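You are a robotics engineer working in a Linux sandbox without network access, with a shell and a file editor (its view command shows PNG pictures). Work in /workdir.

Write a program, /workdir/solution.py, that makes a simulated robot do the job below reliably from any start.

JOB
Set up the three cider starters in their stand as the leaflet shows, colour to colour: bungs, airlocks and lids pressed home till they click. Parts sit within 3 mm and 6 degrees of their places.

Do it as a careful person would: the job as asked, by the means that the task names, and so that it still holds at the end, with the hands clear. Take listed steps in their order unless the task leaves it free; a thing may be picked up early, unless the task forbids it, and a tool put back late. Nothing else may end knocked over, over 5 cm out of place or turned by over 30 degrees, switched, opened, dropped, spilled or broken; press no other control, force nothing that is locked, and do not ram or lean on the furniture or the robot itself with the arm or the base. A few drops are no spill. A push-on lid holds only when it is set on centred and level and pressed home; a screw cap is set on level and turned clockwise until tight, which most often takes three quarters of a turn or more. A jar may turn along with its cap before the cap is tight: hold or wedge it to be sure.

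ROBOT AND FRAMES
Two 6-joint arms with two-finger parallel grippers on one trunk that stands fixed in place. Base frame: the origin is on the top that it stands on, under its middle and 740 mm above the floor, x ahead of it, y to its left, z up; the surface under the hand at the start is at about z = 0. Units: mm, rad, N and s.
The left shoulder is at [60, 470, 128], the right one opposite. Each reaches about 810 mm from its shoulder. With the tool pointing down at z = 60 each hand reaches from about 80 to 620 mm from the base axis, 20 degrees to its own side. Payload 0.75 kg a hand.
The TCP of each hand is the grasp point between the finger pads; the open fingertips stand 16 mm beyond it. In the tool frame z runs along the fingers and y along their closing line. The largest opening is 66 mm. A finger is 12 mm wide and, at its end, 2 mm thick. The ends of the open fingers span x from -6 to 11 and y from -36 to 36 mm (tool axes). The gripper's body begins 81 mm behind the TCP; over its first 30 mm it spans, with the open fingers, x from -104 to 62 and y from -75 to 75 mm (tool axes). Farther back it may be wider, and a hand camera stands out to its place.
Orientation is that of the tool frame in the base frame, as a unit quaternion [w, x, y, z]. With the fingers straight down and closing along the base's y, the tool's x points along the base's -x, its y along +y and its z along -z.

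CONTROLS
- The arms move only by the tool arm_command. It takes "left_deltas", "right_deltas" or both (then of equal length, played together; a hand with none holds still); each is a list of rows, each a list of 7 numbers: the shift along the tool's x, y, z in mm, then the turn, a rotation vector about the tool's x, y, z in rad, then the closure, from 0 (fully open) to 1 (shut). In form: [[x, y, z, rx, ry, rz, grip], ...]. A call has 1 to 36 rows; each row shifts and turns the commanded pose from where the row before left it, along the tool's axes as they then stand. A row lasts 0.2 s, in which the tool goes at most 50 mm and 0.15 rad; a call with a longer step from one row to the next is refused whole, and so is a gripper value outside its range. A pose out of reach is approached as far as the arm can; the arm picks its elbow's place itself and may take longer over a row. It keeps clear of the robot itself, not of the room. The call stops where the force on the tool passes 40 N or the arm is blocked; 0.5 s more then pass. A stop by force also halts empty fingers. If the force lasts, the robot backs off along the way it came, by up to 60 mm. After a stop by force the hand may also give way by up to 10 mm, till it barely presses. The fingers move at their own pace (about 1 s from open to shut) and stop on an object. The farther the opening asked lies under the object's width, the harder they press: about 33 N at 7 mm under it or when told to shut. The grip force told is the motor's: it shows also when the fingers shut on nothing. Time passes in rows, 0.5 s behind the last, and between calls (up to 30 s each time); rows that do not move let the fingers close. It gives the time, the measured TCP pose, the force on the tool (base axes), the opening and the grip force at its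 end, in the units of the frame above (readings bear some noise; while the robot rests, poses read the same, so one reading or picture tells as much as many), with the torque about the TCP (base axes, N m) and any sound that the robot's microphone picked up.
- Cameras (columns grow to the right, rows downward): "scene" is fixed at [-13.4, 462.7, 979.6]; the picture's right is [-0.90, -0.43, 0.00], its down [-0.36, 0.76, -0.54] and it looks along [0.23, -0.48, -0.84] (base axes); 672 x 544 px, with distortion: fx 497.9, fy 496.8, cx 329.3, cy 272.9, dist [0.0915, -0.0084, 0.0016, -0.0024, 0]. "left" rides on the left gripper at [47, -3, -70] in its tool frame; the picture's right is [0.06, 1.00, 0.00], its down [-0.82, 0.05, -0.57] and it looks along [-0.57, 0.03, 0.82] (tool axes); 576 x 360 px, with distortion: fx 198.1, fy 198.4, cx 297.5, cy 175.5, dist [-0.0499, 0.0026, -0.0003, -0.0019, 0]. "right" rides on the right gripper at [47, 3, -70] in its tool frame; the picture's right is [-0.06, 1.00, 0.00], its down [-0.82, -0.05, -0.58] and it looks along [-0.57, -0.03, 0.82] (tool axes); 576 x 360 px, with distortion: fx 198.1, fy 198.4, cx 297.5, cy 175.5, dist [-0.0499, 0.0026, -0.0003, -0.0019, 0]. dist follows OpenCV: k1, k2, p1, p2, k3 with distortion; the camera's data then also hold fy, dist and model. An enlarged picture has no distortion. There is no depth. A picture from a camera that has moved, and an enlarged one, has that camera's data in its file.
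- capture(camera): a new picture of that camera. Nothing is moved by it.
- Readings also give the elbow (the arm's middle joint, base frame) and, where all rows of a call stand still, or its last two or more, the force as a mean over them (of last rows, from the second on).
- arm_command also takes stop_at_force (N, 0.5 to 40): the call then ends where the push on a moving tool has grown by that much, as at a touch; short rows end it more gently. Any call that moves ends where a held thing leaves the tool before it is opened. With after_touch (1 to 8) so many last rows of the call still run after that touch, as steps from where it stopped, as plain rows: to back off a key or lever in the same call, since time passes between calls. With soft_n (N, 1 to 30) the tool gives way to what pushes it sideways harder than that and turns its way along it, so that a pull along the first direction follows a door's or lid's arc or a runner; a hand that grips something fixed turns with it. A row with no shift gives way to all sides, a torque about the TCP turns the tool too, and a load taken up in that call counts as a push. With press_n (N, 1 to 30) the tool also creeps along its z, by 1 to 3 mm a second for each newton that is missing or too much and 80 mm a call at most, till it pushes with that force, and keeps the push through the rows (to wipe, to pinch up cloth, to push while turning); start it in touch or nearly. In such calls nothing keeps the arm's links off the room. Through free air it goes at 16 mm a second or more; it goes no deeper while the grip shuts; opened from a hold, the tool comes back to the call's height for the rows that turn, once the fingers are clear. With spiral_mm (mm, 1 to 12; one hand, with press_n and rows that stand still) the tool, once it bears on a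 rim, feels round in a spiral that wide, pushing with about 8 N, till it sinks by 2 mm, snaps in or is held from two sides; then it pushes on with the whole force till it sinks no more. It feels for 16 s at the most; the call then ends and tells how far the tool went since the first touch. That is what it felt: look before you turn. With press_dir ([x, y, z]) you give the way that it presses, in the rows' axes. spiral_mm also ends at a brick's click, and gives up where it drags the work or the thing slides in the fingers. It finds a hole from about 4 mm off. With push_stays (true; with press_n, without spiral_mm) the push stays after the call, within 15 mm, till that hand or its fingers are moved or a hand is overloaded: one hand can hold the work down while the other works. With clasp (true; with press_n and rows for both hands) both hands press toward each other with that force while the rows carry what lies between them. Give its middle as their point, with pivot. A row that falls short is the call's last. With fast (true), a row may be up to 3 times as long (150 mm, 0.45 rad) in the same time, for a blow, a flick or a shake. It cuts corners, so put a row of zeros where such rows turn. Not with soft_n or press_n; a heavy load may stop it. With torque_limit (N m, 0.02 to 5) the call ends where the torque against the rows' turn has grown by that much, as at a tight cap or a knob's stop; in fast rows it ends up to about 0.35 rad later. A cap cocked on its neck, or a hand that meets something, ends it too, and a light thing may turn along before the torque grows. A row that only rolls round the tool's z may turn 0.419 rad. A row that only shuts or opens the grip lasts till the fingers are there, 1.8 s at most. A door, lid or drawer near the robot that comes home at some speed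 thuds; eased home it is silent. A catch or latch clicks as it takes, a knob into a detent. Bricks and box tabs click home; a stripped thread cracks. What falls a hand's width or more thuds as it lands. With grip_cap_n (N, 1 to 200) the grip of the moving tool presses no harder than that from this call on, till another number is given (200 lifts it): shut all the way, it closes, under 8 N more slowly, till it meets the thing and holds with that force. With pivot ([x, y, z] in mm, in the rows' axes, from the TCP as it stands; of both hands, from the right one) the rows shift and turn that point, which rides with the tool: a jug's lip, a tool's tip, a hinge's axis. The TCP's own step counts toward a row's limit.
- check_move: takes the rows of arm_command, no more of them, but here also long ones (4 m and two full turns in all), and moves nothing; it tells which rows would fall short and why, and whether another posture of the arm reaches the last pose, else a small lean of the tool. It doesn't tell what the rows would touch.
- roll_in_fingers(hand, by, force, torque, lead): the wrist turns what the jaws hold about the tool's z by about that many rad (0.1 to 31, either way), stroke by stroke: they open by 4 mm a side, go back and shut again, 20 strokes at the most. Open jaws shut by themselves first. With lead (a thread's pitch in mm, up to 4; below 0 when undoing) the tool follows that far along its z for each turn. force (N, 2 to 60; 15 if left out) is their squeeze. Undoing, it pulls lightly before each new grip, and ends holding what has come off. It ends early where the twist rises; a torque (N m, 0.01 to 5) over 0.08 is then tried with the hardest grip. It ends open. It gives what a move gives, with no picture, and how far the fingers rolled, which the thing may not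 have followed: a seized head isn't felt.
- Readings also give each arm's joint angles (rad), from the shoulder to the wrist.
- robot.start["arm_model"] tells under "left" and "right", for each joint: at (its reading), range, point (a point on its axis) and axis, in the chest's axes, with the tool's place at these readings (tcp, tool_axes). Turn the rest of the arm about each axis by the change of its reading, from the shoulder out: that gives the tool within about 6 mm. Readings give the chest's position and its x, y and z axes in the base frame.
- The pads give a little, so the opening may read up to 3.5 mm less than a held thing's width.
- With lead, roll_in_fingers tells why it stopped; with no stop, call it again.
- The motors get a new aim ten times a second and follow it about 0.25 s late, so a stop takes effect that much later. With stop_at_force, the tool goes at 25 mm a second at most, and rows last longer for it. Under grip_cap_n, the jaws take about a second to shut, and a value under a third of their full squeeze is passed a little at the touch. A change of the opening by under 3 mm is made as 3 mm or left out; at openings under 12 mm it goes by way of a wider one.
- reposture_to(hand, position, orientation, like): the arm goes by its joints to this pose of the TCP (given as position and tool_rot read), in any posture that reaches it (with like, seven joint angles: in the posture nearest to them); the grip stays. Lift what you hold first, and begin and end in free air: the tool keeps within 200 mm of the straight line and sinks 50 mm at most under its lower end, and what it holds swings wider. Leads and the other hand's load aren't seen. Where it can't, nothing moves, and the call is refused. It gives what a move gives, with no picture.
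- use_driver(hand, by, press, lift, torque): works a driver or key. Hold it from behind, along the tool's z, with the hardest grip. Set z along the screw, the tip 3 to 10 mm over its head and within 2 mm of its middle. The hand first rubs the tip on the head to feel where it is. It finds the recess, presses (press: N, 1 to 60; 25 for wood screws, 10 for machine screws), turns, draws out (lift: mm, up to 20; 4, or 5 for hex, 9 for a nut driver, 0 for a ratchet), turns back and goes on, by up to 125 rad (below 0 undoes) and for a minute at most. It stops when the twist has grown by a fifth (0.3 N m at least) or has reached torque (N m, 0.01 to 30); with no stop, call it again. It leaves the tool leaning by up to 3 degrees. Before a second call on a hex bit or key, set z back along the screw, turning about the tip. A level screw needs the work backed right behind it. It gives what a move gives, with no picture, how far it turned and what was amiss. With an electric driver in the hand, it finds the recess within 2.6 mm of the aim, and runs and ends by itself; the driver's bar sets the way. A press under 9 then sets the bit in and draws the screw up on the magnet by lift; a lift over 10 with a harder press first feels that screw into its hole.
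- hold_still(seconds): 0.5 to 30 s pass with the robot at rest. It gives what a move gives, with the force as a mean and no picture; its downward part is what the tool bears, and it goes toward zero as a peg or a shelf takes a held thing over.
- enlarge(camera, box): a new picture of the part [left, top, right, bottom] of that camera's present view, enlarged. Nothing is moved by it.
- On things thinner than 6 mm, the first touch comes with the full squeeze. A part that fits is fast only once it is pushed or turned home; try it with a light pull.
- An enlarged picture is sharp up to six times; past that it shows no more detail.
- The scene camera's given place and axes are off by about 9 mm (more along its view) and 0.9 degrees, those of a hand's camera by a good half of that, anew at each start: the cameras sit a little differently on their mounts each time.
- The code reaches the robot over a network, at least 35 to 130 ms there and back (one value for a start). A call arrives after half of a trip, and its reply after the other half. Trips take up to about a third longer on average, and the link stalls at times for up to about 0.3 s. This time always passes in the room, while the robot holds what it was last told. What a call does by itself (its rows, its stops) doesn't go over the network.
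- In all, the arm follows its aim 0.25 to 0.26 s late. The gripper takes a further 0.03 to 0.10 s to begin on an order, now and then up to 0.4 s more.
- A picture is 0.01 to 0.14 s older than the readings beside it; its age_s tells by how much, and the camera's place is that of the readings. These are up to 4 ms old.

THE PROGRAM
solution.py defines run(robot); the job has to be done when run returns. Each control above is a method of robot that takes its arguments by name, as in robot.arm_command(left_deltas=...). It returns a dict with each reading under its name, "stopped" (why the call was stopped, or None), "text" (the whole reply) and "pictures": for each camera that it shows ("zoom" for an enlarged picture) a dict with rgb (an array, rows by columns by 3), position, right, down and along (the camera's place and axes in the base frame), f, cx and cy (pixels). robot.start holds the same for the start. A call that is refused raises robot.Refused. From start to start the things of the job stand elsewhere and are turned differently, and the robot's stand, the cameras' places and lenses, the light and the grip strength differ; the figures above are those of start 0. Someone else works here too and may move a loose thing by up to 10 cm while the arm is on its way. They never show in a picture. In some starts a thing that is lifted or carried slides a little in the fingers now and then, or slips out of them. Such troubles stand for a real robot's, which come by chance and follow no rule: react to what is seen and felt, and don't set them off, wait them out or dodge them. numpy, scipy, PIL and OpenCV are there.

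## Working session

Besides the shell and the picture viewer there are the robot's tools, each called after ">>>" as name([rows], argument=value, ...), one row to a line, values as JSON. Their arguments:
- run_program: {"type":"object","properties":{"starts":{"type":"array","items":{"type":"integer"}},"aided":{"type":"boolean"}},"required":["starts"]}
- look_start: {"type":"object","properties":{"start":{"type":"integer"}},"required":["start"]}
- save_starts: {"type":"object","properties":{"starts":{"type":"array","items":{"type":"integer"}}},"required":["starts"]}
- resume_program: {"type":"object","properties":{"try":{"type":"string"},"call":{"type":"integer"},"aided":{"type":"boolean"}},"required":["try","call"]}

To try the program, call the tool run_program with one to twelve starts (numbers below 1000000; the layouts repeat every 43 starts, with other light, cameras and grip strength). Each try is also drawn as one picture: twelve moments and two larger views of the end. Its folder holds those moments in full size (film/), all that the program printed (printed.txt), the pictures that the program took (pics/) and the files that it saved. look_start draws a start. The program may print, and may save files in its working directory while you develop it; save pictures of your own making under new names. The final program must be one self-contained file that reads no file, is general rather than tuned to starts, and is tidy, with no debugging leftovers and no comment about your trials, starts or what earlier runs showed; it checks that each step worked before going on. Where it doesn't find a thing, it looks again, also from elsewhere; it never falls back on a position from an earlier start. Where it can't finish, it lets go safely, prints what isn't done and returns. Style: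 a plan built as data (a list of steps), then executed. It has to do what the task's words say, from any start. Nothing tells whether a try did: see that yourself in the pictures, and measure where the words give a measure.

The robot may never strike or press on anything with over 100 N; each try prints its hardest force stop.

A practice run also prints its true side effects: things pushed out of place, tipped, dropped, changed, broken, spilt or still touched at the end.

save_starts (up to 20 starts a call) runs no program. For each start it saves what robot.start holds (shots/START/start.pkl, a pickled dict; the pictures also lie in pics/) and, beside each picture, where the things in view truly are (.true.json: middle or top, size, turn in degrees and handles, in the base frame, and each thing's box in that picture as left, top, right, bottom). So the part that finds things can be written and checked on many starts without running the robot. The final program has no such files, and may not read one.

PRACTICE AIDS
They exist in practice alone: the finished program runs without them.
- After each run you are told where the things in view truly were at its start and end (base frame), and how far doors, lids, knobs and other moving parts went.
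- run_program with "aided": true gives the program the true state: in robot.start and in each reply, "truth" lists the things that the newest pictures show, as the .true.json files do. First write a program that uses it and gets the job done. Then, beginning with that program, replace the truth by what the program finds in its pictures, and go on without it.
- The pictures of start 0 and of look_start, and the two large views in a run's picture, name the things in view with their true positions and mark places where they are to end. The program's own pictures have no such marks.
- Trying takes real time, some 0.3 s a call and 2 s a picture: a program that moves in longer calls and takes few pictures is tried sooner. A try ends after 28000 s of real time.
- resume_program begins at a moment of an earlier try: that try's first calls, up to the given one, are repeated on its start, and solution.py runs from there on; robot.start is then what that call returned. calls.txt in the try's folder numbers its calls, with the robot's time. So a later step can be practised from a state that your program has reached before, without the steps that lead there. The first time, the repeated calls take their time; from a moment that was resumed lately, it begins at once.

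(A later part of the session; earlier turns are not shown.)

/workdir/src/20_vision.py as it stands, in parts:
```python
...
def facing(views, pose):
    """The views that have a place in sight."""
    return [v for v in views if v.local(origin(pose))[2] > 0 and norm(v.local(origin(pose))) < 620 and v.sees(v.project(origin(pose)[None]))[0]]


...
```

```bash
cd /workdir
cat /tmp/fall.txt | tail -50; grep -n "" runs/020_start6/trace.txt | tail -75
```

```text
start 0 stand [ 218. -155.] 82s waypoints max 3 []
bottle y:[90]L90(7,7)>R-45(4,3)>R0(-0,0) | bung y:[63]L38(5,2) | airlock g:[180]R-135(8,6)>R55(3,2) | bell y:[90]R60(10,5)>R0(1,1) | lid y:[180]R135(8,7)>R38(3,2)
start 1 stand [427.  84.] 50s waypoints max 2 []
bottle y:[90]L-90(8,8)>L-45(6,4)>L25(2,2) | bung y:[63]L38(3,2) | airlock y:[180]R-135(8,7)>R55(3,2) | bell y:[180]R135(11,10)>R50(6,5) | lid y:[180]R-135(9,7)>R38(4,2)
start 2 stand [211.  81.] 84s waypoints max 2 []
bottle r:[90]L-45(4,3)>L0(0,0) | bung y:[90]L60(7,5)>L0(1,1) | airlock g:[180]R135(7,7)>R55(3,2) | bell y:[90]R-45(10,5)>L0(1,1) | lid y:[90]R50(6,5)
start 3 stand [383. 128.] 54s waypoints max 2 []
bottle y:[90]L-45(4,3)>L0(-0,0) | bung y:[90]L45(5,4)>L0(1,1) | airlock y:[180]R-135(9,8)>L55(4,2) | bell y:[180]R-135(12,10)>R50(6,5)>L0(1,1) | lid y:[90]L38(4,2)
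start 4 stand [381. 190.] 225s waypoints max 2 []
bottle y:[90]L-45(4,3)>L0(0,0) | bung y:[90]L-90(9,9)>L60(5,5)>L0(1,1) | airlock y:[180]R-135(8,7)>R55(3,2) | bell y:[90]L90(10,9)>L50(6,5) | lid y:[90]R38(5,3)
start 5 stand [375.  86.] 247s waypoints max 2 []
bottle y:[90]L-45(4,3)>L0(0,0) | bung y:[180]L135(10,9)>L-45(6,4)>L0(1,1) | airlock y:[180]L-135(8,6)>L55(3,2) | bell y:[90]R90(10,9)>R60(6,6)>L0(1,1) | lid y:[90]R-90(8,7)>L38(4,2)
start 6 stand [329.  21.] 51s waypoints max 2 []
bottle y:[90]L-45(7,4)>L25(1,1) | bung y:[63]L25(3,1) | airlock y:[180]R135(8,7)>R55(3,2) | bell y:[90]R50(7,5) | lid y:[180]R135(8,7)>R38(4,2)
start 7 stand [364.  39.] 52s waypoints max 2 []
bottle r:[90]L90(11,7)>L45(5,4)>R12(0,0) | bung y:[63]L12(2,1) | airlock y:[180] FAIL no way to move the yellow airlock [443.36 -50.59  33.  ] | bell y:[90]R50(7,5)>L0(1,1) | lid y:[90]R50(9,5)
start 8 stand [264.  14.] 122s waypoints max 3 []
bottle y:[90]L-45(6,4)>L25(1,1) | bung y:[90]R60(8,5)>R0(1,1) | airlock y:[180]R135(8,6)>R55(2,2) | bell y:[180]L-135(12,10)>L50(6,5) | lid y:[180]R-135(8,7)>R38(3,2)
start 9 stand [361. 171.] 110s waypoints max 3 []
bottle y:[90]L-90(10,7)>L-45(4,3)>L0(-0,0) | bung g:[180]L135(10,10)>L50(6,5) | airlock y:[180]R-120(9,7)>L90(4,3) | bell y:[180]L-135(11,10)>L-45(6,4)>L0(1,1) | lid g:[180]R135(9,8)>L38(4,2)
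start 10 stand [308.  69.] 99s waypoints max 2 []
bottle y:[90]L-45(5,4)>L12(0,0) | bung y:[180]L135(10,9)>L50(5,5) | airlock y:[180]R135(7,7)>R55(3,2) | bell y:[90]R50(7,5) | lid y:[180]R135(9,8)>R38(4,3)
start 11 stand [380. 150.] 74s waypoints max 3 []
bottle y:[90]L45(4,3)>L0(-0,0) | bung y:[90]L-45(5,4)>L0(1,1) | airlock g:[180]R-135(8,7)>R55(3,2) | bell y:[90]R60(7,6)>L0(1,1) | lid y:[180]R135(8,8)>L38(4,2)
start 12 stand [402.  50.] 91s waypoints max 3 []
bottle y:[90]L-45(4,3)>L0(0,0) | bung y:[90]L-45(5,4)>L0(1,1) | airlock y:[180]R135(8,7)>R55(3,3) | bell y:[180]L-135(12,10)>L-45(6,5)>L12(2,1) | lid y:[180]L-135(9,7)>L38(3,2)
start 13 stand [247. 120.] 109s waypoints max 3 []
bottle y:[90]L90(7,7)>L55(4,4)>L0(-0,0) | bung y:[180]L-135(11,9)>L-45(6,4)>L0(1,1) | airlock y:[180]R-135(8,7)>R55(3,2) | bell y:[180]L-135(11,9)>L-45(6,4)>L0(1,1) | lid y:[90]R38(4,2)
start 14 stand [380. -50.] 76s waypoints max 4 []
bottle y:[90]L-45(5,3)>L12(0,0) | bung y:[180] FAIL no clear way for the right arm [521.21 -57.04  13.  ] | airlock y:[180]R-135(8,6)>R55(3,2) | bell y:[90]R50(7,5) | lid y:[180]R135(8,7)>R38(4,2)
start 15 stand [401. 101.] 98s waypoints max 2 []
bottle y:[90]L-90(8,7)>L-45(4,3)>L0(0,0) | bung y:[90]L60(8,5)>L0(1,1) | airlock y:[180]R-120(9,7)>L55(3,2) | bell y:[180]R135(11,11)>R50(7,6)>L12(2,1) | lid y:[180]R135(9,8)>L38(4,2)
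start 16 stand [380. 150.] 60s waypoints max 3 []
bottle y:[90]L55(6,4)>L0(0,0) | bung y:[63]L-45(5,4)>L0(1,1) | airlock y:[180]L-135(8,6)>L55(3,2) | bell y:[90] FAIL no way to move the bell [532.47  31.6   11.  ] | lid y:[90]R50(6,5)>L12(2,1)
start 17 stand [403.   1.] 93s waypoints max 2 []
bottle y:[90]L-45(4,3)>L12(0,0) | bung y:[180]L135(11,9)>L50(5,5) | airlock y:[180]R-135(8,7)>R55(3,2) | bell y:[180]L-135(12,10)>L50(6,5) | lid y:[180]R135(9,8)>L38(4,2)
start 18 stand [218. 128.] 112s waypoints max 2 []
bottle y:[90]L-45(4,3)>L0(-0,0) | bung y:[90]L-45(6,4)>L0(1,1) | airlock y:[180]R135(7,7)>R55(3,2) | bell y:[180]R-135(12,10)>R50(7,5)>L0(1,1) | lid y:[180]R-135(9,7)>R38(4,2)
start 19 stand [423. 127.] 60s waypoints max 2 []
bottle y:[90]L45(4,3)>L0(-0,0) | bung y:[63]L12(1,1) | airlock g:[180]R135(7,7)>R55(3,2) | bell y:[90]R60(7,6)>L0(1,1) | lid g:[90]R-90(7,7)>L38(4,2)
225: 513 t 597   see_part bell sup 0.96/0.96 moved [ 0.1  0.  -0.1] est-true [0.9 1.7 0.1] tilt 0/0 true [ 492. -284.   17.]
226: 515 t 600     descend 0 miss [ 0.7  0.5 -0.4] [ 0.1  0.2 -0.1]
227: 520 t 604   see_held bell sup 0.59/0.59 w 20.6 dG [-0.3  0.3 -0.5] [ 0.  1. -0.] est-true [0.1 1.  0.4] tilt 1/0 true [ 491. -283.   73.]
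228: 520 t 604 PUT bell yellow True right lean 38 39
229: 522 t 611   at right [432.   6. 261.] q [ 0.96  0.45  0.97 -0.14  1.07  0.2 ] miss [ 3.1  0.1 -2.6]
230: 524 t 611   see_held bell sup 0.51/0.52 w 20.6 dG [0.1 0.  0.2] [-0. -2.  0.] est-true [ 0.3  2.3 -0.4] tilt 2/1 true [427.  11. 240.]
231: 526 t 613     descend 49 miss [ 0.6  0.6 -0.7] [-0.3 -0.1 -0.2]
232: 528 t 614   see_starter yellow airlock sup 0.81/0.81 moved [0.9 0.7 0.8] est-true [1.  1.6 0.1] tilt 0/0 true [424.  12. 157.]
233: 530 t 616     descend 45 miss [-0.9  0.2 -0.2] [0.4 0.3 0.2]
234: 531 t 617     sink 6.0 push 0 off [-1.5 -0.5 38.9] [ 0.  -0.1  0.1] Fz 4.7 
235: 532 t 618     sink 6.0 push 0 off [-0.2 -0.9 36.4] [-0.  -0.2 -0.1] Fz 1.3 
236: 533 t 618     sink 6.0 push 0 off [-0.2 -1.8 31.9] [-0.2  0.1 -0.2] Fz 3.7 
237: 534 t 619     sink 6.0 push 0 off [-0.2 -2.  25.4] [-0.3  0.2 -0.4] Fz 4.7 
238: 535 t 620     sink 2.4 push 2 off [-0.5 -2.3 20.3] [-0.7  0.5 -0.5] Fz 5.9 
239: 540 t 629     white 0.0
240: 540 t 629   see_starter bell sup 0.13/0.13 moved [0. 0. 0.] est-true [  2.    7.6 -47.9] tilt 0/0 true [423.   6. 213.]
241: 540 t 629 RECOVER the bell does not sit as it should
242: 542 t 631 SEARCH stand
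243: 543 t 636     !! right None thud F [0.0, 0.9, -3.3] w 27.6
244: 544 t 637   at right [272. -15. 286.] q [ 1.32  0.43  0.83 -0.47  1.71 -1.49] miss [-3.4  0.6  6. ]
245: 545 t 637 FINISH bell
246: 549 t 652   at left [429.   9. 265.] q [-0.87  0.41  1.01 -0.07  1.12  0.28] miss [ 0.8 -2.  -1.7]
247: 550 t 652     white 0.0
248: 550 t 652   see_starter bell sup 0.16/0.16 moved [0. 0. 0.] est-true [287.1 159.9   6. ] tilt 0/90 true [ 135. -149.   11.]
249: 550 t 652 RECOVER the bell does not sit as it should
250: 552 t 654 SEARCH bell
251: 554 t 661   at left [389.  80. 260.] q [-0.96  0.17  1.35  0.28  1.15  2.67] miss [-0.  -1.  -2.6]
252: 558 t 661   spot bell sup 0.17/0.25 lost
253: 561 t 676   at right [ 362. -109.  270.] q [ 0.77 -0.1   1.79  0.46  0.71  2.15] miss [-1.   1.1 -0.8]
254: 563 t 676   spot bell sup 0.35/0.35 lost
255: 566 t 689   at right [ 429. -218.  266.] q [ 0.62 -0.01  1.52 -0.04  1.17 -2.62] miss [ 1.4 -2.8  2.5]
256: 570 t 689   spot bell sup 0.00/0.00 lost
257: 573 t 701   at left [334. 338. 237.] q [-0.09 -0.33  2.01 -0.54  1.41 -0.95] miss [-1.   1.3  0.3]
258: 575 t 701   spot bell sup 0.06/0.17 lost
259: 578 t 712   at left [361. 155. 253.] q [-0.91 -0.04  1.61  0.28  1.17  2.08] miss [ 1.5 -0.6 -0.8]
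260: 581 t 712   spot bell sup 0.00/0.52 lost
261: 583 t 714   at left [403. 227. 267.] q [-0.84  0.02  1.5   0.52  1.43  2.09] miss [-2.6 -0.8 -0.8]
262: 586 t 714   spot bell sup 0.06/0.06 lost
263: 589 t 726   at right [ 384. -364.  256.] q [ 0.2  -0.19  1.72  0.21  1.45 -1.4 ] miss [ 1.2 -1.  -2.1]
264: 592 t 726   spot bell sup 0.83/0.88 est-true [-2.8  2.9  0. ] tilt 90/90 true [ 135. -149.   11.]
265: 592 t 726 PICK bell yellow True
266: 595 t 739   at right [ 133. -142.   72.] q [ 1.37  0.06  2.03 -0.03  1.06 -1.16] miss [-4.1  3.9 -2.8]
267: 597 t 739   see_part bell sup 0.97/0.97 moved [ 1.9 -1.4 -0.7] est-true [-0.9  1.5 -0.7] tilt 90/90 true [ 135. -149.   11.]
268: 600 t 742     descend 28 miss [-0.1 -0.8 -0.2] [-0.2  0.2 -0. ]
269: 602 t 743   see_part bell sup 0.97/0.97 moved [-0.3 -0.  -0.1] est-true [-1.3  1.5 -0.8] tilt 90/90 true [ 135. -149.   11.]
270: 604 t 745     descend 0 miss [ 1.  -0.1 -0.2] [ 0.2 -0.2 -0.2]
271: 609 t 750   see_held bell sup 0.91/0.91 w 20.9 dG [ 0.3  0.1 -0. ] [0. 0. 0.] est-true [-0.7  1.1 -1. ] tilt 90/90 true [ 135. -150.   66.]
272: 609 t 750 PUT bell yellow True right lean 90 90
273: 612 t 769   at right [ 421. -480.   74.] q [-0.    0.13  1.94 -0.04  1.08 -0.01] miss [ 0.   0.4 -0.2]
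274: 614 t 769   see_held bell sup 0.96/0.96 w 20.9 dG [-0.  0. -0.] [0. 1. 0.] est-true [1.4 0.2 0.7] tilt 91/90 true [ 415. -476.   65.]
275: 618 t 773     descend 6 miss [ 0.1 -0.4 -0.4] [ 0.  0. -0.]
276: 619 t 774     sink 6.0 push 1 off [ 0.1 -0.9  0. ] [-0.   0.1 -0.1] Fz 8.2 
277: 620 t 774     sink 4.0 push 1 off [ 0.4  0.3 -1.8] [-0.  0.  0.] Fz 10.4 
278: 621 t 775     sink 2.2 push 1 off [ 0.4  0.6 -2. ] [-0.  0.  0.] Fz 10.9 
279: 625 t 780 PICK bell yellow True
280: 628 t 784   at right [ 444. -478.   72.] q [ 0.01  0.66  1.26 -0.05  1.94  0.  ] miss [ 0.9  1.  -0.6]
281: 630 t 784   see_part bell sup 0.92/0.92 moved [-1.2 -2.5 -0.3] est-true [ 0.5  0.8 -0.3] tilt 90/89 true [ 415. -479.   11.]
282: 635 t 789     descend 28 miss [-0.  -0.   0.2] [ 0.1  0.2 -0.2]
283: 637 t 790   see_part bell sup 0.84/0.84 moved [ 0.   0.  -0.4] est-true [ 0.5  0.9 -0.7] tilt 90/89 true [ 415. -479.   11.]
284: 639 t 792     descend 0 miss [-0.4  0.   0.5] [-0.1 -0.1  0.1]
285: 644 t 797   see_held bell sup 0.79/0.79 w 21.1 dG [0.  0.1 0.7] [ 0. -1. -0.] est-true [ 0.   0.5 -0.6] tilt 90/90 true [ 414. -478.   64.]
286: 644 t 797 PUT bell yellow True right lean 50 49
287: 646 t 806   at right [430.   5. 267.] q [ 0.8   0.39  1.13  0.46  0.92 -0.68] miss [1.  2.6 2.3]
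288: 648 t 806   see_held bell sup 0.82/0.82 w 21.1 dG [ 0.  -0.  -0.5] [-0.  1.  0.] est-true [ 0.3  1.9 -0.4] tilt 1/1 true [423.  11. 246.]
289: 653 t 811     descend 49 miss [ 0.8 -0.5  1.1] [0.1 0.1 0.2]
290: 655 t 812   see_starter yellow airlock sup 0.05/0.05 moved [0. 0. 0.] est-true [217.1 281.9 129.9] tilt 0/90 true [ 205. -271.   27.]
291: 655 t 812 RECOVER the yellow airlock does not sit as it should
292: 659 t 816 PUT bell None False right lean 50 50
293: 663 t 837   at right [ 365. -596.   91.] q [-0.09  0.44  1.67 -0.51  1.78  2.61] miss [ 1.8  1.9 -2.9]
294: 665 t 837   see_held bell sup 0.89/0.89 w 21.1 dG [ 0.1 -0.   0.2] [ 0. -2. -0.] est-true [-0.9 -0.7  1.8] tilt 2/1 true [ 360. -594.   67.]
295: 669 t 841     descend 6 miss [ 0.1 -0.1 -1.1] [-0.2  0.3  0.2]
296: 670 t 842     sink 6.0 push 1 off [1.2 1.5 1.2] [-0.  -0.3 -0. ] Fz 9.8 
297: 671 t 843     sink 5.2 push 1 off [1.2 1.4 1.2] [-0.  -0.3 -0. ] Fz 13.3 
298: 675 t 847 SEARCH stand
299: 678 t 859   at right [344. -31. 261.] q [ 1.22  0.52  0.81 -0.59  1.68 -1.12] miss [-3.3  2.3 -1.5]
```

View /workdir/runs/020_start6/film.png

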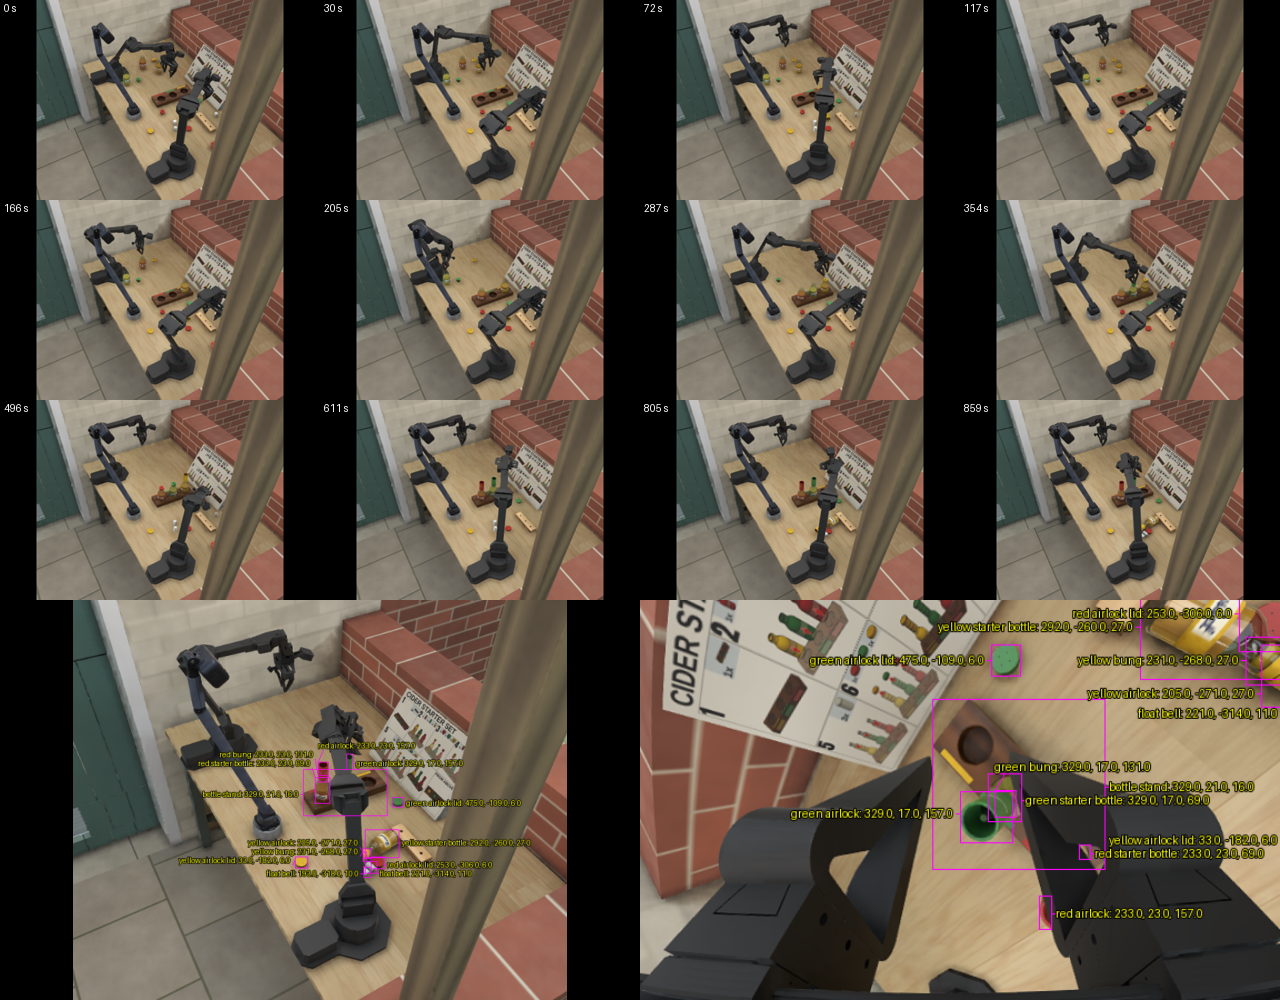

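```bash
cd /workdir && export OMP_NUM_THREADS=1 OPENBLAS_NUM_THREADS=1; cat dev/calls.py; python3 dev/calls.py 020_start6 "range(528,545)" "yellow starter bottle"; cat dev/fits.py | head -40
```

```text
import sys; sys.path.insert(0,'/workdir/dev')
from lib import *
D=loadlog('/workdir/runs/'+sys.argv[1]); L=D['log']; pat=sys.argv[3] if len(sys.argv)>3 else None
for i in eval(sys.argv[2]):
    e=L[i-1]; r=e['reply']
    if e['name']!='arm_command': print(i,e['name']); continue
    h='left' if 'left_deltas' in e['args'] else 'right'; rows=np.array(e['args'][h+'_deltas'])
    print(i,h[0],len(rows),'t',r['t'],r[h+'_position'],'q',np.array(r[h+'_joint angles'])[[0,1,3,4,5,6]].round(2),'w',r[h+'_gripper_width'],'F',r[h+'_force'],(r['stopped'] or '')[:22],r.get('heard') or '',[(t['centre'],t['tilt']) for t in r.get('truth') or [] if pat and pat in t['name']])
    if len(sys.argv)>4: print(rows[:8].round(2))
528 enlarge
529 r 1 t 615.2 [426.2, 7.6, 233.3] q [ 0.96  0.46  1.04 -0.14  1.02  0.21] w 20.6 F [9.3, 15.1, 3.9]   [([424.0, 12.0, 69.0], 0)]
530 r 1 t 616.0 [423.9, 8.9, 232.5] q [ 0.96  0.46  1.04 -0.14  1.02  0.21] w 20.6 F [11.3, 15.6, 4.5]   [([424.0, 12.0, 69.0], 0)]
531 r 1 t 616.9 [423.3, 8.3, 226.7] q [ 0.96  0.45  1.07 -0.15  1.    0.21] w 20.6 F [10.3, 15.3, 4.7]   [([424.0, 12.0, 69.0], 0)]
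532 r 1 t 617.7 [424.6, 8.0, 224.2] q [ 0.96  0.45  1.07 -0.15  1.    0.22] w 20.6 F [-0.9, -1.2, 1.3]   [([424.0, 12.0, 69.0], 0)]
533 r 1 t 618.5 [424.6, 7.1, 219.7] q [ 0.96  0.45  1.09 -0.16  0.99  0.22] w 20.6 F [1.2, 2.1, 3.7]   [([424.0, 12.0, 69.0], 0)]
534 r 1 t 619.3 [424.5, 7.1, 213.3] q [ 0.96  0.45  1.11 -0.16  0.97  0.22] w 20.6 F [2.0, 2.5, 4.7]   [([424.0, 12.0, 69.0], 0)]
535 r 1 t 620.1 [424.2, 6.8, 208.2] q [ 0.96  0.46  1.11 -0.16  0.97  0.23] w 20.6 F [2.1, 3.2, 5.9]   [([424.0, 12.0, 69.0], 0)]
536 r 1 t 620.9 [423.2, 6.9, 206.4] q [ 0.96  0.46  1.12 -0.16  0.97  0.23] w 20.6 F [-5.4, -6.4, -1.7]   [([424.0, 12.0, 69.0], 0)]
537 r 1 t 626.9 [423.2, 6.9, 206.4] q [ 0.96  0.46  1.12 -0.16  0.97  0.23] w 23.8 F [-1.2, -0.8, -1.1]   [([425.0, 12.0, 69.0], 0)]
538 r 4 t 628.3 [424.0, 2.6, 255.0] q [ 0.96  0.48  0.92 -0.15  1.16  0.2 ] w 23.8 F [-8.8, -14.3, -10.9]   [([425.0, 7.0, 117.0], 0)]
539 r 1 t 629.1 [423.9, 2.5, 255.0] q [ 0.96  0.48  0.92 -0.15  1.16  0.2 ] w 23.8 F [-9.2, -12.8, -9.4]   [([424.0, 7.0, 117.0], 0)]
540 enlarge
541 l 1 t 630.1 [293.6, 435.3, 253.1] q [ 0.2  -0.38  1.88 -0.06  1.68 -0.07] w 18.2 F [0.2, 0.5, -0.6]   [([424.0, 7.0, 117.0], 0)]
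542 r 1 t 630.9 [424.0, 2.7, 255.1] q [ 0.96  0.48  0.92 -0.15  1.16  0.2 ] w 23.8 F [-8.3, -11.3, -9.5]   [([424.0, 7.0, 117.0], 0)]
543 r 22 t 636.1 [269.4, -16.9, 290.8] q [ 1.32  0.43  0.83 -0.47  1.71 -1.49] w 27.6 F [0.0, 0.9, -3.3]  thud [([291.0, -252.0, 28.0], 90)]
544 r 1 t 636.9 [269.4, -17.0, 291.0] q [ 1.32  0.43  0.83 -0.47  1.71 -1.49] w 27.6 F [2.4, 6.9, 0.3]   [([292.0, -261.0, 28.0], 90)]
# usage: fits.py RUN "cond(i,tag)" cols scale [nofit] -> /tmp/m.png ; draws last fit on each picture
import sys; sys.path.insert(0,'/workdir/dev')
from lib import *
ims=[]
for run in sys.argv[1].split(','):
    D=loadlog('/workdir/runs/'+run); L=D['log']
    for i,e in enumerate(L):
        if not e['reply'].get('pictures'): continue
        tag=e['tag']; zoom=e['name']=='enlarge'
        if not eval(sys.argv[2]): continue
        pic=list(e['reply']['pictures'].values())[0]; im=np.array(pic['rgb']).copy()
        if e.get('fits') and len(sys.argv)<6:
            f=max(e['fits'],key=lambda f:f['support']); v=View(pic,f['light']); v.pose=f['pose']
            draw(im,v,[Edge(*x) for x in f['edges']],f['colour'],f['fit'])
        cv2.putText(im,'%s %d %s'%(run[4:],i+1,tag),(4,14),0,0.5,(0,0,255),1)
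        ims.append(im)
print(len(ims))
s=float(sys.argv[4]); cols=int(sys.argv[3])
ims=[cv2.resize(i,(int(576*s),int(360*s)),interpolation=cv2.INTER_AREA) for i in ims[:24]]
while len(ims)%cols: ims.append(ims[0]*0)
cv2.imwrite('/tmp/m.png',np.vstack([np.hstack(ims[k:k+cols]) for k in range(0,len(ims),cols)])[...,::-1])
```

```bash
cd /workdir && for s in 0 1 4 5 7 9 10 13; do grep -B2 "white" runs/020_start$s/trace.txt | grep -A0 "sink" | cut -c1-90 | tr '\n' '|' ; echo; done; sed -n 1,200p src/20_vision.py
```

```text
 592 t 649     sink 6.0 push 0 off [ 0.4  0.3 24.9] [ 0.2  0.1 -0.5] Fz 4.5 | 593 t 650     sink 1.9 push 2 off [-0.9 -0.1 21.8] [ 0.   0.2 -0. ] Fz 2.7 |--| 630 t 683     sink 6.0 push 0 off [ 1.1 -0.2 24.5] [ 0.  0. -0.] Fz 4.2 | 631 t 683     sink 1.5 push 2 off [ 0.8 -0.  23. ] [ 0.   0.  -0.1] Fz 4.1 |--| 664 t 716     sink 6.0 push 0 off [-1.5 -1.1 30. ] [-0.3  0.   0.1] Fz 4.0 | 665 t 716     sink 6.0 push 0 off [-1.4 -1.3 22.4] [-0.2  0.  -0.1] Fz 4.2 |--| 714 t 768     sink 1.0 push 10 off [-0.  -0.3 -1.3] [ 0.4 -0.1 -0.3] Fz 20.1 snap|--| 772 t 825     sink 1.0 push 18 off [-0.5 -1.1 -3.9] [ 0.2  0.  -0.3] Fz 34.5 snap|--| 818 t 870     sink 1.0 push 10 off [ 0.8  0.  -1.1] [ 0.1 -0.2  0.3] Fz 20.0 snap|
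 674 t 784     sink 6.0 push 0 off [ 0.9  0.5 24.7] [-0.   0.1  0.3] Fz 3.5 | 675 t 784     sink 1.7 push 2 off [-0.8  0.8 20.8] [ 0.2  0.3 -0. ] Fz 2.6 |--| 713 t 819     sink 6.0 push 0 off [ 0.8 -1.3 25.6] [ 0.1 -0.1 -0. ] Fz 3.9 | 714 t 820     sink 2.6 push 2 off [ 0.2 -1.3 23.6] [-0.2  0.2  0.1] Fz 1.5 |--| 751 t 856     sink 6.0 push 0 off [ 0.  -0.6 26. ] [-0.2 -0.   0.3] Fz 4.1 | 752 t 857     sink 3.0 push 2 off [-0.  -0.2 21.3] [0.1 0.3 0.3] Fz 5.3 |--| 802 t 908     sink 1.0 push 18 off [-2.6  4.1 -0.1] [ 0.9  0.3 -0.1] Fz 23.0 snap|--| 857 t 974     sink 1.0 push 10 off [-2.3  1.  -1.1] [-0.1  0.6 -0.1] Fz 20.0 snap|--| 934 t1059     sink 1.0 push 10 off [-0.5  1.3 -1.4] [ 0.1 -0.  -0.1] Fz 21.4 snap|
 534 t 612     sink 6.0 push 0 off [-1.6 -1.1 24.6] [-0.2  0.2 -0.4] Fz 4.8 | 535 t 613     sink 1.6 push 2 off [-1.8 -0.9 23.6] [-0.2  0.2 -0.4] Fz 4.4 |--| 567 t 645     sink 6.0 push 0 off [-0.9 -0.3 29.9] [-0.2 -0.  -0.3] Fz 5.0 | 568 t 646     sink 6.0 push 0 off [ 0.1 -0.1 21.8] [-0.2 -0.1 -0.4] Fz -0.8 |--| 608 t 689     sink 5.8 push 0 off [ 0.6 -0.9 25.3] [-0.2 -0.3 -0.2] Fz 4.1 | 609 t 690     sink 2.3 push 2 off [-0.5 -0.3 21.1] [-0.1  0.1 -0.3] Fz 2.8 |--| 669 t 750     sink 1.0 push 25 off [-1.5  3.3 -1.2] [ 0.8  0.1 -0.2] Fz 32.7 snap|--| 719 t 798     sink 1.0 push 18 off [-1.3  1.3 -1.4] [0.1 0.1 0.4] Fz 30.9 snap|--| 818 t 914     sink 1.0 push 25 off [-2.   1.6 -0.9] [-0.2  0.3  0.3] Fz 33.8 snap|
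 598 t 689     sink 6.0 push 0 off [ 0.6  0.2 24.6] [ 0.  -0.3 -0.2] Fz 4.8 | 599 t 690     sink 1.6 push 2 off [ 0.7  0.4 22.8] [-0.1 -0.  -0.1] Fz 5.5 |--| 666 t 766     sink 6.0 push 0 off [-0.7 -0.  27.1] [ 0.2  0.1 -0.1] Fz 4.2 | 667 t 767     sink 4.1 push 0 off [-0.7 -0.1 22.6] [ 0.1  0.1 -0.1] Fz 5.4 |--| 702 t 810     sink 3.7 push 0 off [ 0.  -0.1 24. ] [-0.1  0.1  0. ] Fz 4.5 | 703 t 810     sink 1.0 push 2 off [-0.6 -0.5 22.4] [-0.2  0.3 -0. ] Fz 4.7 |--| 785 t 909     sink 1.0 push 18 off [-1.5  1.  -1.5] [-0.   0.4  0.1] Fz 22.9 snap|--| 839 t 977     sink 1.0 push 10 off [-2.7  3.3 -0.9] [ 0.8  0.8 -0.1] Fz 16.4 snap|--| 885 t1021     sink 1.0 push 10 off [-0.2  1.3 -1.5] [-0.2  0.2  0.1] Fz 23.1 snap|
 613 t 710     sink 6.0 push 0 off [ 0.2 -0.8 26.9] [-0.1  0.1 -0.2] Fz 5.1 | 614 t 711     sink 3.9 push 0 off [ 0.2 -0.9 23.5] [-0.1  0.1 -0.2] Fz 4.9 |--| 650 t 749     sink 6.0 push 0 off [-0.8  0.3 23.8] [ 0.3  0.4 -0.2] Fz 5.2 | 651 t 750     sink 1.0 push 2 off [-2.5  0.5 17.6] [-0.1  0.4  0. ] Fz 5.2 |--| 687 t 795     sink 6.0 push 0 off [-0.5  0.7 25.1] [ 0.  -0.  -0.1] Fz 4.4 | 688 t 796     sink 2.1 push 2 off [-0.9 -0.5 19.1] [-0.5  0.3 -0.1] Fz 3.9 |--| 774 t 900     sink 1.0 push 21 off [-1.9  1.1 -1.3] [0.3 0.2 0.2] Fz 34.2 snap|--| 828 t 965     sink 1.0 push 14 off [-2.4 -4.2 -0.1] [-1.1  0.4  0.1] Fz 25.3 snap|--| 877 t1011     sink 1.0 push 7 off [-1.1 -0.6 -1.3] [-0.1 -0.1 -0. ] Fz 18.4 snap|
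 549 t 652     sink 6.0 push 0 off [-1.2  0.4 26.7] [-0.2 -0.1  0.2] Fz 4.2 | 550 t 653     sink 3.7 push 0 off [-1.1  0.2 22.5] [-0.3 -0.1  0.2] Fz 4.4 |--| 582 t 686     sink 6.0 push 0 off [ 0.  -0.  27.8] [-0.2 -0.1 -0. ] Fz 5.0 | 583 t 687     sink 4.8 push 0 off [-0.6 -0.6 21.2] [-0.1  0.  -0.1] Fz 3.7 |--| 615 t 722     sink 6.0 push 0 off [ 0.9  1.1 26.3] [-0.1  0.1 -0.2] Fz 5.0 | 616 t 723     sink 3.3 push 0 off [ 0.7  1.3 26.1] [-0.4 -0.2 -0.2] Fz 8.4 |--| 669 t 781     sink 1.0 push 18 off [-3.5  1.5 -1.7] [0.3 0.4 0. ] Fz 32.2 snap|--| 721 t 838     sink 1.0 push 14 off [-1.1  1.3 -1.2] [ 0.2 -0.  -0. ] Fz 22.3 snap|--| 799 t 927     sink 1.0 push 18 off [-3.5  3.7 -3.7] [ 0.7  0.5 -0.1] Fz 31.6 snap|
 503 t 584     sink 6.0 push 0 off [ 0.2  1.1 30. ] [-0.  -0.   0.2] Fz 4.8 | 504 t 585     sink 6.0 push 0 off [-0.7  1.6 23.2] [ 0.2  0.2 -0.1] Fz 6.3 |--| 540 t 631     sink 6.0 push 0 off [ 1.   0.7 26.2] [-0.  -0.1  0. ] Fz 5.1 | 541 t 632     sink 3.2 push 0 off [-0.1  0.4 21.8] [-0.2 -0.1  0. ] Fz 3.2 |--| 585 t 692     sink 3.8 push 0 off [-0.6 -0.3 25.7] [-0.  -0.1  0.1] Fz 5.6 | 586 t 693     sink 2.7 push 2 off [-1.  -0.8 22.5] [-0.3  0.  -0. ] Fz 2.8 |--| 641 t 762     sink 1.0 push 21 off [-2.9  5.  -1.1] [0.9 0.4 0. ] Fz 24.0 snap|--| 703 t 834     sink 1.0 push 18 off [-2.3  2.  -1.3] [-0.1  0.4  0.1] Fz 30.4 snap|--| 753 t 898     sink 1.0 push 18 off [-0.2  1.6 -1.4] [0.2 0.3 0.1] Fz 26.4 snap|
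 607 t 658     sink 6.0 push 0 off [-1.1  1.3 24.8] [ 0.3  0.  -0.1] Fz 4.5 | 608 t 658     sink 1.8 push 2 off [-1.1  2.3 21.2] [ 0.4  0.1 -0. ] Fz 4.4 |--| 676 t 737     sink 6.0 push 0 off [ 0.5  0.8 25.1] [0.1 0.  0.1] Fz 4.5 | 677 t 738     sink 2.1 push 2 off [-0.7  0.3 23.2] [0.  0.1 0.2] Fz 4.6 |--| 752 t 828     sink 6.0 push 0 off [-0.6 -0.5 24.5] [-0.1 -0.1 -0.2] Fz 6.0 | 753 t 829     sink 1.5 push 2 off [-0.8  0.1 19.7] [ 0.   0.1 -0.1] Fz 2.4 |--| 831 t 920     sink 1.0 push 21 off [-0.6  2.1 -1.4] [-0.1 -0.1  0.1] Fz 32.6 snap|--| 985 t1082     sink 1.0 push 14 off [-0.2  1.3 -1.4] [ 0.3 -0.  -0. ] Fz 25.6 snap|--|1043 t1153     sink 1.0 push 14 off [-0.5  1.8 -1.6] [0.3 0.1 0.1] Fz 26.8 snap|

# ------------------------------------------------------------------ shapes

def rings(*profile):
    """Points on circles about z, given as (radius, height)."""
    t = np.linspace(0, 2 * np.pi, 48, endpoint=False)
    return np.vstack([np.c_[r * np.cos(t), r * np.sin(t), np.full(len(t), z)] for r, z in profile])


@dataclass
class Edge:
    """A feature to look for: a convex body's outline, or with `inner` a line that has that point inside."""
    points: np.ndarray
    ink: str = "own"
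    inner: np.ndarray = None
    seen_from: str = None      # "side", "above" or "below", if the body hides the line from elsewhere

    def moved(self, shift=0, scale=1):
        return Edge(self.points * scale + shift, self.ink, None if self.inner is None else self.inner * scale + shift, self.seen_from)


def rim(radius, z, seen_from=None):
    points = rings((radius, z))
    return Edge(np.r_[points, points[:1]], "any", np.array([0, 0, z]), seen_from)


def finger_edges(opening):
    line = np.array([[14.9, 17.6, -20], [7.7, 1.5, 16], [7.7, 0, 16], [-2.3, 0, 16], [-15.2, 3.6, -20]])
    line = line + Y * opening / 2
    return [Edge(line * [1, s, 1], "dark", (line[0] + line[4]) * [0.5, 0.5 * s, 0.5]) for s in (1, -1)]


SOCKETS = {"yellow": -95.0, "green": 0.0, "red": 95.0}
OUTLINES = {
    "stand": [Edge(grid([-150, 150], [-48, 48], [-16, 16]), "wood")]
    + [Edge(grid([x - 35, x + 35], [-46, -35], [16.2]), colour) for colour, x in SOCKETS.items()],
    "bottle": [Edge(rings((26, -57), (26, 16.5)), "any"), Edge(rings((28.2, -25), (28.2, 5)), "any"),
               rim(28.2, -25, "side"), rim(28.2, 4.5, "side"), rim(26, 16.5, "side")],
    "bung": [Edge(rings((16.5, -1.2), (16.5, 11.8), (15.3, 13))), Edge(rings((10.3, -13.2), (11.7, -10), (11.7, -1.2))),
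             rim(4.4, 11.8, "above")],
    "airlock": [Edge(rings((16.8, -13.1), (16.8, 33))), Edge(rings((2.9, -33), (4, -30), (4, -13.1)))],
    "bell": [Edge(rings((10.9, -16.9), (10.9, 16), (9.8, 16.9))), rim(9.5, -16.9, "below")],
    "lid": [Edge(rings((20.5, -5.5), (20.5, 4.5), (19.5, 5.5))), rim(17.5, -5.5, "below")],
}
CLOSE_UPS = dict(OUTLINES, **{
    "stand": OUTLINES["stand"] + [rim(31, 16).moved([x, 4, 0]) for x in SOCKETS.values()],
    "bottle": [Edge(rings((28, -25), (28, 19)), "any"), rim(12, 60), rim(17, 61)] + OUTLINES["bottle"][2:],
})
LYING_BOTTLE = [Edge(rings((28, -61), (28, 19)), "any"), Edge(rings((15.5, 43), (17, 53), (17, 61)), "any")] + OUTLINES["bottle"][2:]
# What shows of a starter, by its topmost part, over its foot on the table.
COLUMN = Edge(rings((16.5, 130), (16.8, 144), (16.8, 190)))
STARTERS = {
    "bottle": [edge.moved(FITTINGS["bottle"].height * Z) for edge in CLOSE_UPS["bottle"]],
    "bung": [OUTLINES["bung"][0].moved(FITTINGS["bung"].height * Z), rim(4.4, 142.8, "above")],
    "airlock": [COLUMN, rim(14.3, 190), rim(16.8, 190, "side")],
    "bell": [COLUMN, rim(14.3, 190), rim(16.8, 190, "side")],
    "lid": [COLUMN, OUTLINES["lid"][0].moved(FITTINGS["lid"].height * Z)],
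}
# How things can rest on the table, as (degrees of tilt, height of the middle); the usual way comes first.
RESTS = {
    "stand": [(0, 16)], "holder": [(0, 13)], "leaflet": [(0, 0)],
    "bottle": [(0, 61), (90, 28)],
    "bung": [(0, 13), (90, 16.5), (63, 15.2), (180, 13)],
    "airlock": [(90, 17), (180, 33)],
    "bell": [(0, 17), (90, 11), (180, 17)],
    "lid": [(0, 5.5), (90, 20.5), (180, 5.5)],
}


def close_up(kind, pose):
    return LYING_BOTTLE if kind == "bottle" and tilt(pose) > 0.8 else CLOSE_UPS[kind]


# ------------------------------------------------------------------ vision

class View:
    """One picture, its camera's pose, and how strongly each pixel shows each colour ("ink")."""

    def __init__(self, picture, light=None):
        self.rgb = np.asarray(picture["rgb"])
        self.size = np.array(self.rgb.shape[1::-1])
        axes = np.c_[picture["right"], picture["down"], picture["along"]]
        self.pose = frame(picture["position"], Rotation.from_matrix(axes).as_matrix())
        self.focal = np.array([picture["f"], picture.get("fy", picture["f"])])
        self.middle = np.array([picture["cx"], picture["cy"]])
        self.distortion = picture.get("dist", [0] * 5)
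        self.light = self.table_light() if light is None else light
        self.ink = self.inks()

    def shades(self):
        smooth = cv2.GaussianBlur(self.rgb.astype(np.float32), (0, 0), 0.8) + 4
        red, green, blue = np.moveaxis(smooth, 2, 0)
        return np.log(red / green), np.log(blue / green), green

    def table_light(self):
        """The table's tint and brightness, against which all colours are judged."""
        a, b, level = self.shades()
        table = (a > 0) & (a < 0.3) & (b < -0.15) & (b > -0.5) & (level > 0.55 * np.percentile(level, 85))
        table |= table.sum() < 500
        return np.array([np.median(c[table]) for c in (a, b, level)], np.float32)

    def inks(self):
        a, b, level = self.shades()
        a, b, level = a - self.light[0], b - self.light[1], level / self.light[2]
        ink = {
            "red": ramp(a, 0.2, 0.5) * ramp(b, -0.2, 0) * ramp(level * np.exp(a), 0.22, 0.4),
            "green": ramp(-a, 0.2, 0.4) * ramp(-b, -0.2, -0.05),
            "yellow": ramp(-b, 0.12, 0.36) * ramp(-abs(a - 0.06), -0.3, -0.15),
            "white": ramp(b, 0.05, 0.17) * ramp(level, 0.4, 0.6) * ramp(-abs(a + 0.1), -0.25, -0.15),
            "wood": ramp(-level, -0.75, -0.55) * ramp(a, -0.05, 0.05),
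            "table": ramp(-abs(a), -0.14, -0.08) * ramp(-abs(b), -0.16, -0.09) * ramp(level, 0.4, 0.55),
        }
        ink["level"] = ramp(level / cv2.GaussianBlur(level, (0, 0), 12), 0.6, 1.4)
        ink["juice"] = np.maximum.reduce([ramp(-b, 0.1, 0.3), ink["red"], ink["green"]])
        ink["dark"] = ramp(-level, -0.65, -0.42) * (1 - ink["juice"]) * ramp(-a, -0.2, -0.08)
        _, labels = cv2.connectedComponents(cv2.morphologyEx(np.uint8(ink["dark"] > 0.6), cv2.MORPH_OPEN, np.ones((5, 5))))
        fingers = np.isin(labels, np.r_[labels[-1], labels[:, 0], labels[:, -1]]) & (labels > 0)
        ink["blocked"] = cv2.dilate(np.uint8(fingers), np.ones((7, 7)))
        return {name: (value * 255.0).astype(np.uint8) for name, value in ink.items()}

    def distort(self, flat):
        k1, k2, p1, p2, _ = self.distortion
        x, y = flat[..., 0], flat[..., 1]
        r = np.minimum(x * x + y * y, 6)
        skewed = np.stack([2 * p1 * x * y + p2 * (r + 2 * x * x), p1 * (r + 2 * y * y) + 2 * p2 * x * y], -1)
        return flat * (1 + k1 * r + k2 * r * r)[..., None] + skewed

    def local(self, points):
        return (points - origin(self.pose)) @ self.pose[:3, :3]

    def project(self, points):
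        local = self.local(points)
        flat = np.clip(local[..., :2] / np.maximum(local[..., 2:], 1e-3), -4, 4)
        return self.distort(flat) * self.focal + self.middle

    def ground(self, pixel, z):
        """Where the ray through a pixel meets the height z; None if it does not go down."""
        flat = seen = (np.asarray(pixel) - self.middle) / self.focal
        for _ in range(8):
            flat = flat + seen - self.distort(flat)
        ray = unit(self.pose[:3, :3] @ np.r_[flat, 1])
        return origin(self.pose) + ray * (z - self.pose[2, 3]) / ray[2] if ray[2] < -0.2 else None

    def sample(self, image, pixels):
        flat = pixels.reshape(-1, 2).astype(np.float32)
        padded = np.resize(flat, (len(flat) // 1024 + 1, 1024, 2))
        values = cv2.remap(image, padded, None, cv2.INTER_LINEAR, borderMode=cv2.BORDER_REPLICATE)
        return values.reshape(-1, *image.shape[2:])[:len(flat)].reshape(pixels.shape[:-1] + image.shape[2:]) / 255.0

    def inside(self, pixels):
        return ((pixels > 3) & (pixels < self.size - 4)).all(-1)

    def sees(self, pixels):
        return self.inside(pixels) & (self.sample(self.ink["blocked"], pixels) < 0.5)

    def hull(self, edge, pose):
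        """The corners of a convex body's outline; None if it reaches behind the camera."""
        local = self.local(place(pose, edge.points))
        if local[:, 2].min() < 8:
            return None
        return edge.points[cv2.convexHull((local[:, :2] / local[:, 2:] * 500).astype(np.float32), returnPoints=False)[:, 0]]

    def contour(self, edges, colour, pose):
        """Points along a shape's edges: (ink, points in the shape's frame, pixels, outward normals)."""
        found = []
        hulls = [None if e.inner is not None else self.hull(e, pose) for e in edges]
        for edge, hull in zip(edges, hulls):
            if edge.inner is None and hull is None:
                continue
            line = edge.points if hull is None else np.r_[hull, hull[:1]]
            local = self.local(place(pose, line))
            depth = np.maximum(local[:, 2:], 8)
            run = np.r_[0, np.cumsum(norm(np.diff(local[:, :2] / depth, axis=0)))] * self.focal[0]
            count = int(np.clip(run[-1] / 2.5, 12, 140))
            at = (np.arange(count) + 0.5) * run[-1] / count
            k = np.clip(np.searchsorted(run, at) - 1, 0, len(line) - 2)
            share = ((at - run[k]) / np.maximum(run[k + 1] - run[k], 1e-9))[:, None]
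            share = share * depth[k] / (share * depth[k] + (1 - share) * depth[k + 1])
            points = line[k] + share * (line[k + 1] - line[k])
            pixels = self.project(place(pose, points))
            along = unit(self.project(place(pose, points + 0.05 * unit(line[k + 1] - line[k]))) - pixels)
            normals = along[:, ::-1] * [1, -1]
            keep = self.inside(pixels)
            if hull is None:
                outward = self.project(place(pose, points + 0.01 * (points - edge.inner))) - pixels
                normals = normals * np.sign((normals * outward).sum(1))[:, None]
                if edge.seen_from:
                    sight = unit(place(inverse(pose), origin(self.pose)[None]) - points)
                    keep &= {"side": (unit(points - edge.inner) * sight).sum(1) > 0.02,
                             "above": sight[:, 2] > 0.45, "below": sight[:, 2] < -0.45}[edge.seen_from]
            for other, body in zip(edges, hulls):
                if hull is not None and body is not None and other is not edge and other.ink == edge.ink:
                    polygon = self.project(place(pose, body)).astype(np.float32)
                    keep &= [cv2.pointPolygonTest(polygon, tuple(p), True) < -1.0 for p in pixels]
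            found.append((colour if edge.ink == "own" else edge.ink, points, pixels, normals, keep))
        return found

    def step(self, ink, pixels, normals, width=2.0):
        """How much the ink falls off across the given contour points."""
        if ink == "any":
```

```bash
cd /workdir && export OMP_NUM_THREADS=1 OPENBLAS_NUM_THREADS=1; grep -h "see_stand" runs/020_start{0,1,4,5,6,7,8,9,10,11,13}/trace.txt | cut -c1-100 | head -60; python3 dev/fits.py 020_start8,020_start1,020_start5,020_start7 "tag=='stand'" 4 0.62
```

```text
 128 t 170   see_stand sup 0.78/0.78 est-true [-1.1  0.7  0.1] tilt 0/0 true [ 218. -155.   16.]
 204 t 246   see_stand sup 0.92/0.92 est-true [ 0.3  0.3 -0.2] tilt 0/0 true [ 217. -155.   16.]
 275 t 324   see_stand sup 0.99/0.99 est-true [ 0.2 -0.4 -0.5] tilt 0/0 true [ 217. -155.   16.]
  89 t 137   see_stand sup 1.00/1.00 est-true [-0.5  0.3 -0.1] tilt 0/0 true [427.  84.  16.]
  96 t 143   see_stand sup 1.00/1.00 est-true [-0.5  0.3 -0.1] tilt 0/0 true [427.  84.  16.]
 103 t 148   see_stand sup 1.00/1.00 est-true [-0.5  0.3 -0.1] tilt 0/0 true [427.  84.  16.]
 140 t 186   see_stand sup 0.69/0.69 est-true [ 0.2 -0.3 -2. ] tilt 0/0 true [427.  84.  16.]
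 175 t 221   see_stand sup 0.92/0.92 est-true [-0.4 -0.6 -1.4] tilt 0/0 true [427.  84.  16.]
 210 t 249   see_stand sup 0.91/0.91 est-true [-0.1 -0.4 -1. ] tilt 0/0 true [427.  84.  16.]
  89 t 139   see_stand sup 0.68/0.68 est-true [0.3 0.7 0.1] tilt 0/0 true [381. 190.  16.]
 125 t 169   see_stand sup 0.84/0.84 est-true [ 1.   0.7 -1.2] tilt 0/0 true [381. 190.  16.]
 169 t 209   see_stand sup 0.85/0.85 est-true [ 1.  -0.  -0.8] tilt 0/0 true [381. 190.  16.]
 121 t 178   see_stand sup 1.00/1.00 est-true [-0.1 -0.  -0.1] tilt 0/0 true [375.  86.  16.]
 128 t 183   see_stand sup 0.98/0.98 est-true [-0.1 -0.  -0.1] tilt 0/0 true [375.  86.  16.]
 135 t 190   see_stand sup 0.90/0.90 est-true [-0.1 -0.  -0.1] tilt 0/0 true [375.  86.  16.]
 142 t 196   see_stand sup 0.84/0.84 est-true [ 0.1 -1.3  0.5] tilt 0/0 true [375.  86.  16.]
 177 t 227   see_stand sup 0.92/0.92 est-true [-0.1  0.  -0. ] tilt 0/0 true [375.  86.  16.]
 212 t 261   see_stand sup 0.88/0.88 est-true [-0.4 -0.4 -0.4] tilt 0/0 true [375.  86.  16.]
  88 t 133   see_stand sup 0.91/0.91 est-true [-0.4  0.1 -0.1] tilt 0/0 true [329.  21.  16.]
  95 t 139   see_stand sup 1.00/1.00 est-true [-0.4  0.1 -0.1] tilt 0/0 true [329.  21.  16.]
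 102 t 146   see_stand sup 0.97/0.97 est-true [ 0.3  0.1 -0.3] tilt 0/0 true [329.  21.  16.]
 141 t 184   see_stand sup 0.78/0.78 est-true [-0.  -0.7 -1.1] tilt 0/0 true [329.  21.  16.]
 181 t 228   see_stand sup 0.94/0.94 est-true [ 0.7 -0.6 -1.8] tilt 0/0 true [329.  21.  16.]
 124 t 182   see_stand sup 1.00/1.00 est-true [ 0.2  0.4 -0.4] tilt 0/0 true [364.  39.  16.]
 131 t 188   see_stand sup 0.97/0.97 est-true [ 0.2  0.4 -0.4] tilt 0/0 true [364.  39.  16.]
 138 t 195   see_stand sup 0.97/0.97 est-true [ 0.2  0.4 -0.4] tilt 0/0 true [364.  39.  16.]
 145 t 200   see_stand sup 1.00/1.00 est-true [ 0.2  0.4 -0.4] tilt 0/0 true [364.  39.  16.]
 185 t 244   see_stand sup 0.85/0.85 est-true [ 0.7 -0.4 -0.1] tilt 0/0 true [364.  39.  16.]
 226 t 286   see_stand sup 0.89/0.89 est-true [ 0.1 -0.6 -0.8] tilt 0/0 true [364.  39.  16.]
 262 t 317   see_stand sup 0.83/0.83 est-true [ 0.9  0.  -0.8] tilt 0/0 true [364.  39.  16.]
  89 t 146   see_stand sup 1.00/1.00 est-true [-0.1  0.4 -0.6] tilt 0/0 true [264.  14.  16.]
  96 t 152   see_stand sup 1.00/1.00 est-true [-0.1  0.4 -0.6] tilt 0/0 true [264.  14.  16.]
 103 t 159   see_stand sup 1.00/1.00 est-true [-0.1  0.4 -0.6] tilt 0/0 true [264.  14.  16.]
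 112 t 169   see_stand sup 1.00/1.00 est-true [-0.1  0.4 -0.6] tilt 0/0 true [264.  14.  16.]
 154 t 216   see_stand sup 0.84/0.84 est-true [-0.7  0.8 -0.1] tilt 0/0 true [264.  14.  16.]
 190 t 247   see_stand sup 0.82/0.82 est-true [-0.8  1.  -0.4] tilt 0/0 true [264.  14.  16.]
 227 t 282   see_stand sup 1.00/1.00 est-true [-0.8  1.  -0.4] tilt 0/0 true [264.  14.  16.]
 234 t 288   see_stand sup 1.00/1.00 est-true [-0.8  1.  -0.4] tilt 0/0 true [264.  14.  16.]
 241 t 295   see_stand sup 1.00/1.00 est-true [-0.8  1.  -0.4] tilt 0/0 true [264.  14.  16.]
  89 t 142   see_stand sup 0.86/0.86 est-true [ 0.8 -0.2 -0.1] tilt 0/0 true [361. 171.  16.]
 124 t 173   see_stand sup 0.82/0.82 est-true [-0.2  0.  -0.7] tilt 0/0 true [361. 171.  16.]
 159 t 203   see_stand sup 0.95/0.95 est-true [ 0.2 -1.  -0.3] tilt 0/0 true [361. 171.  16.]
  92 t 140   see_stand sup 0.93/0.93 est-true [-0.7 -0.1 -0.5] tilt 0/0 true [308.  69.  16.]
 127 t 174   see_stand sup 0.85/0.85 est-true [-0.8 -0.1  0. ] tilt 0/0 true [308.  69.  16.]
 165 t 209   see_stand sup 0.90/0.90 est-true [-0.6 -0.5 -0.3] tilt 0/0 true [308.  69.  16.]
  88 t 133   see_stand sup 0.90/0.90 est-true [ 1.   0.1 -0.7] tilt 0/0 true [380. 150.  16.]
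 127 t 165   see_stand sup 0.96/0.96 est-true [-0.  -0.2 -0.6] tilt 0/0 true [380. 150.  16.]
 161 t 198   see_stand sup 0.98/0.98 est-true [ 1.2 -0.2 -0.9] tilt 0/0 true [380. 150.  16.]
  93 t 136   see_stand sup 0.92/0.92 est-true [-0.3 -0.4  0.7] tilt 0/0 true [247. 120.  16.]
 130 t 173   see_stand sup 0.96/0.96 est-true [ 0.6 -0.7  0.5] tilt 0/0 true [247. 120.  16.]
 166 t 209   see_stand sup 0.84/0.84 est-true [ 0.3 -0.3  0.9] tilt 0/0 true [247. 120.  16.]
28
```

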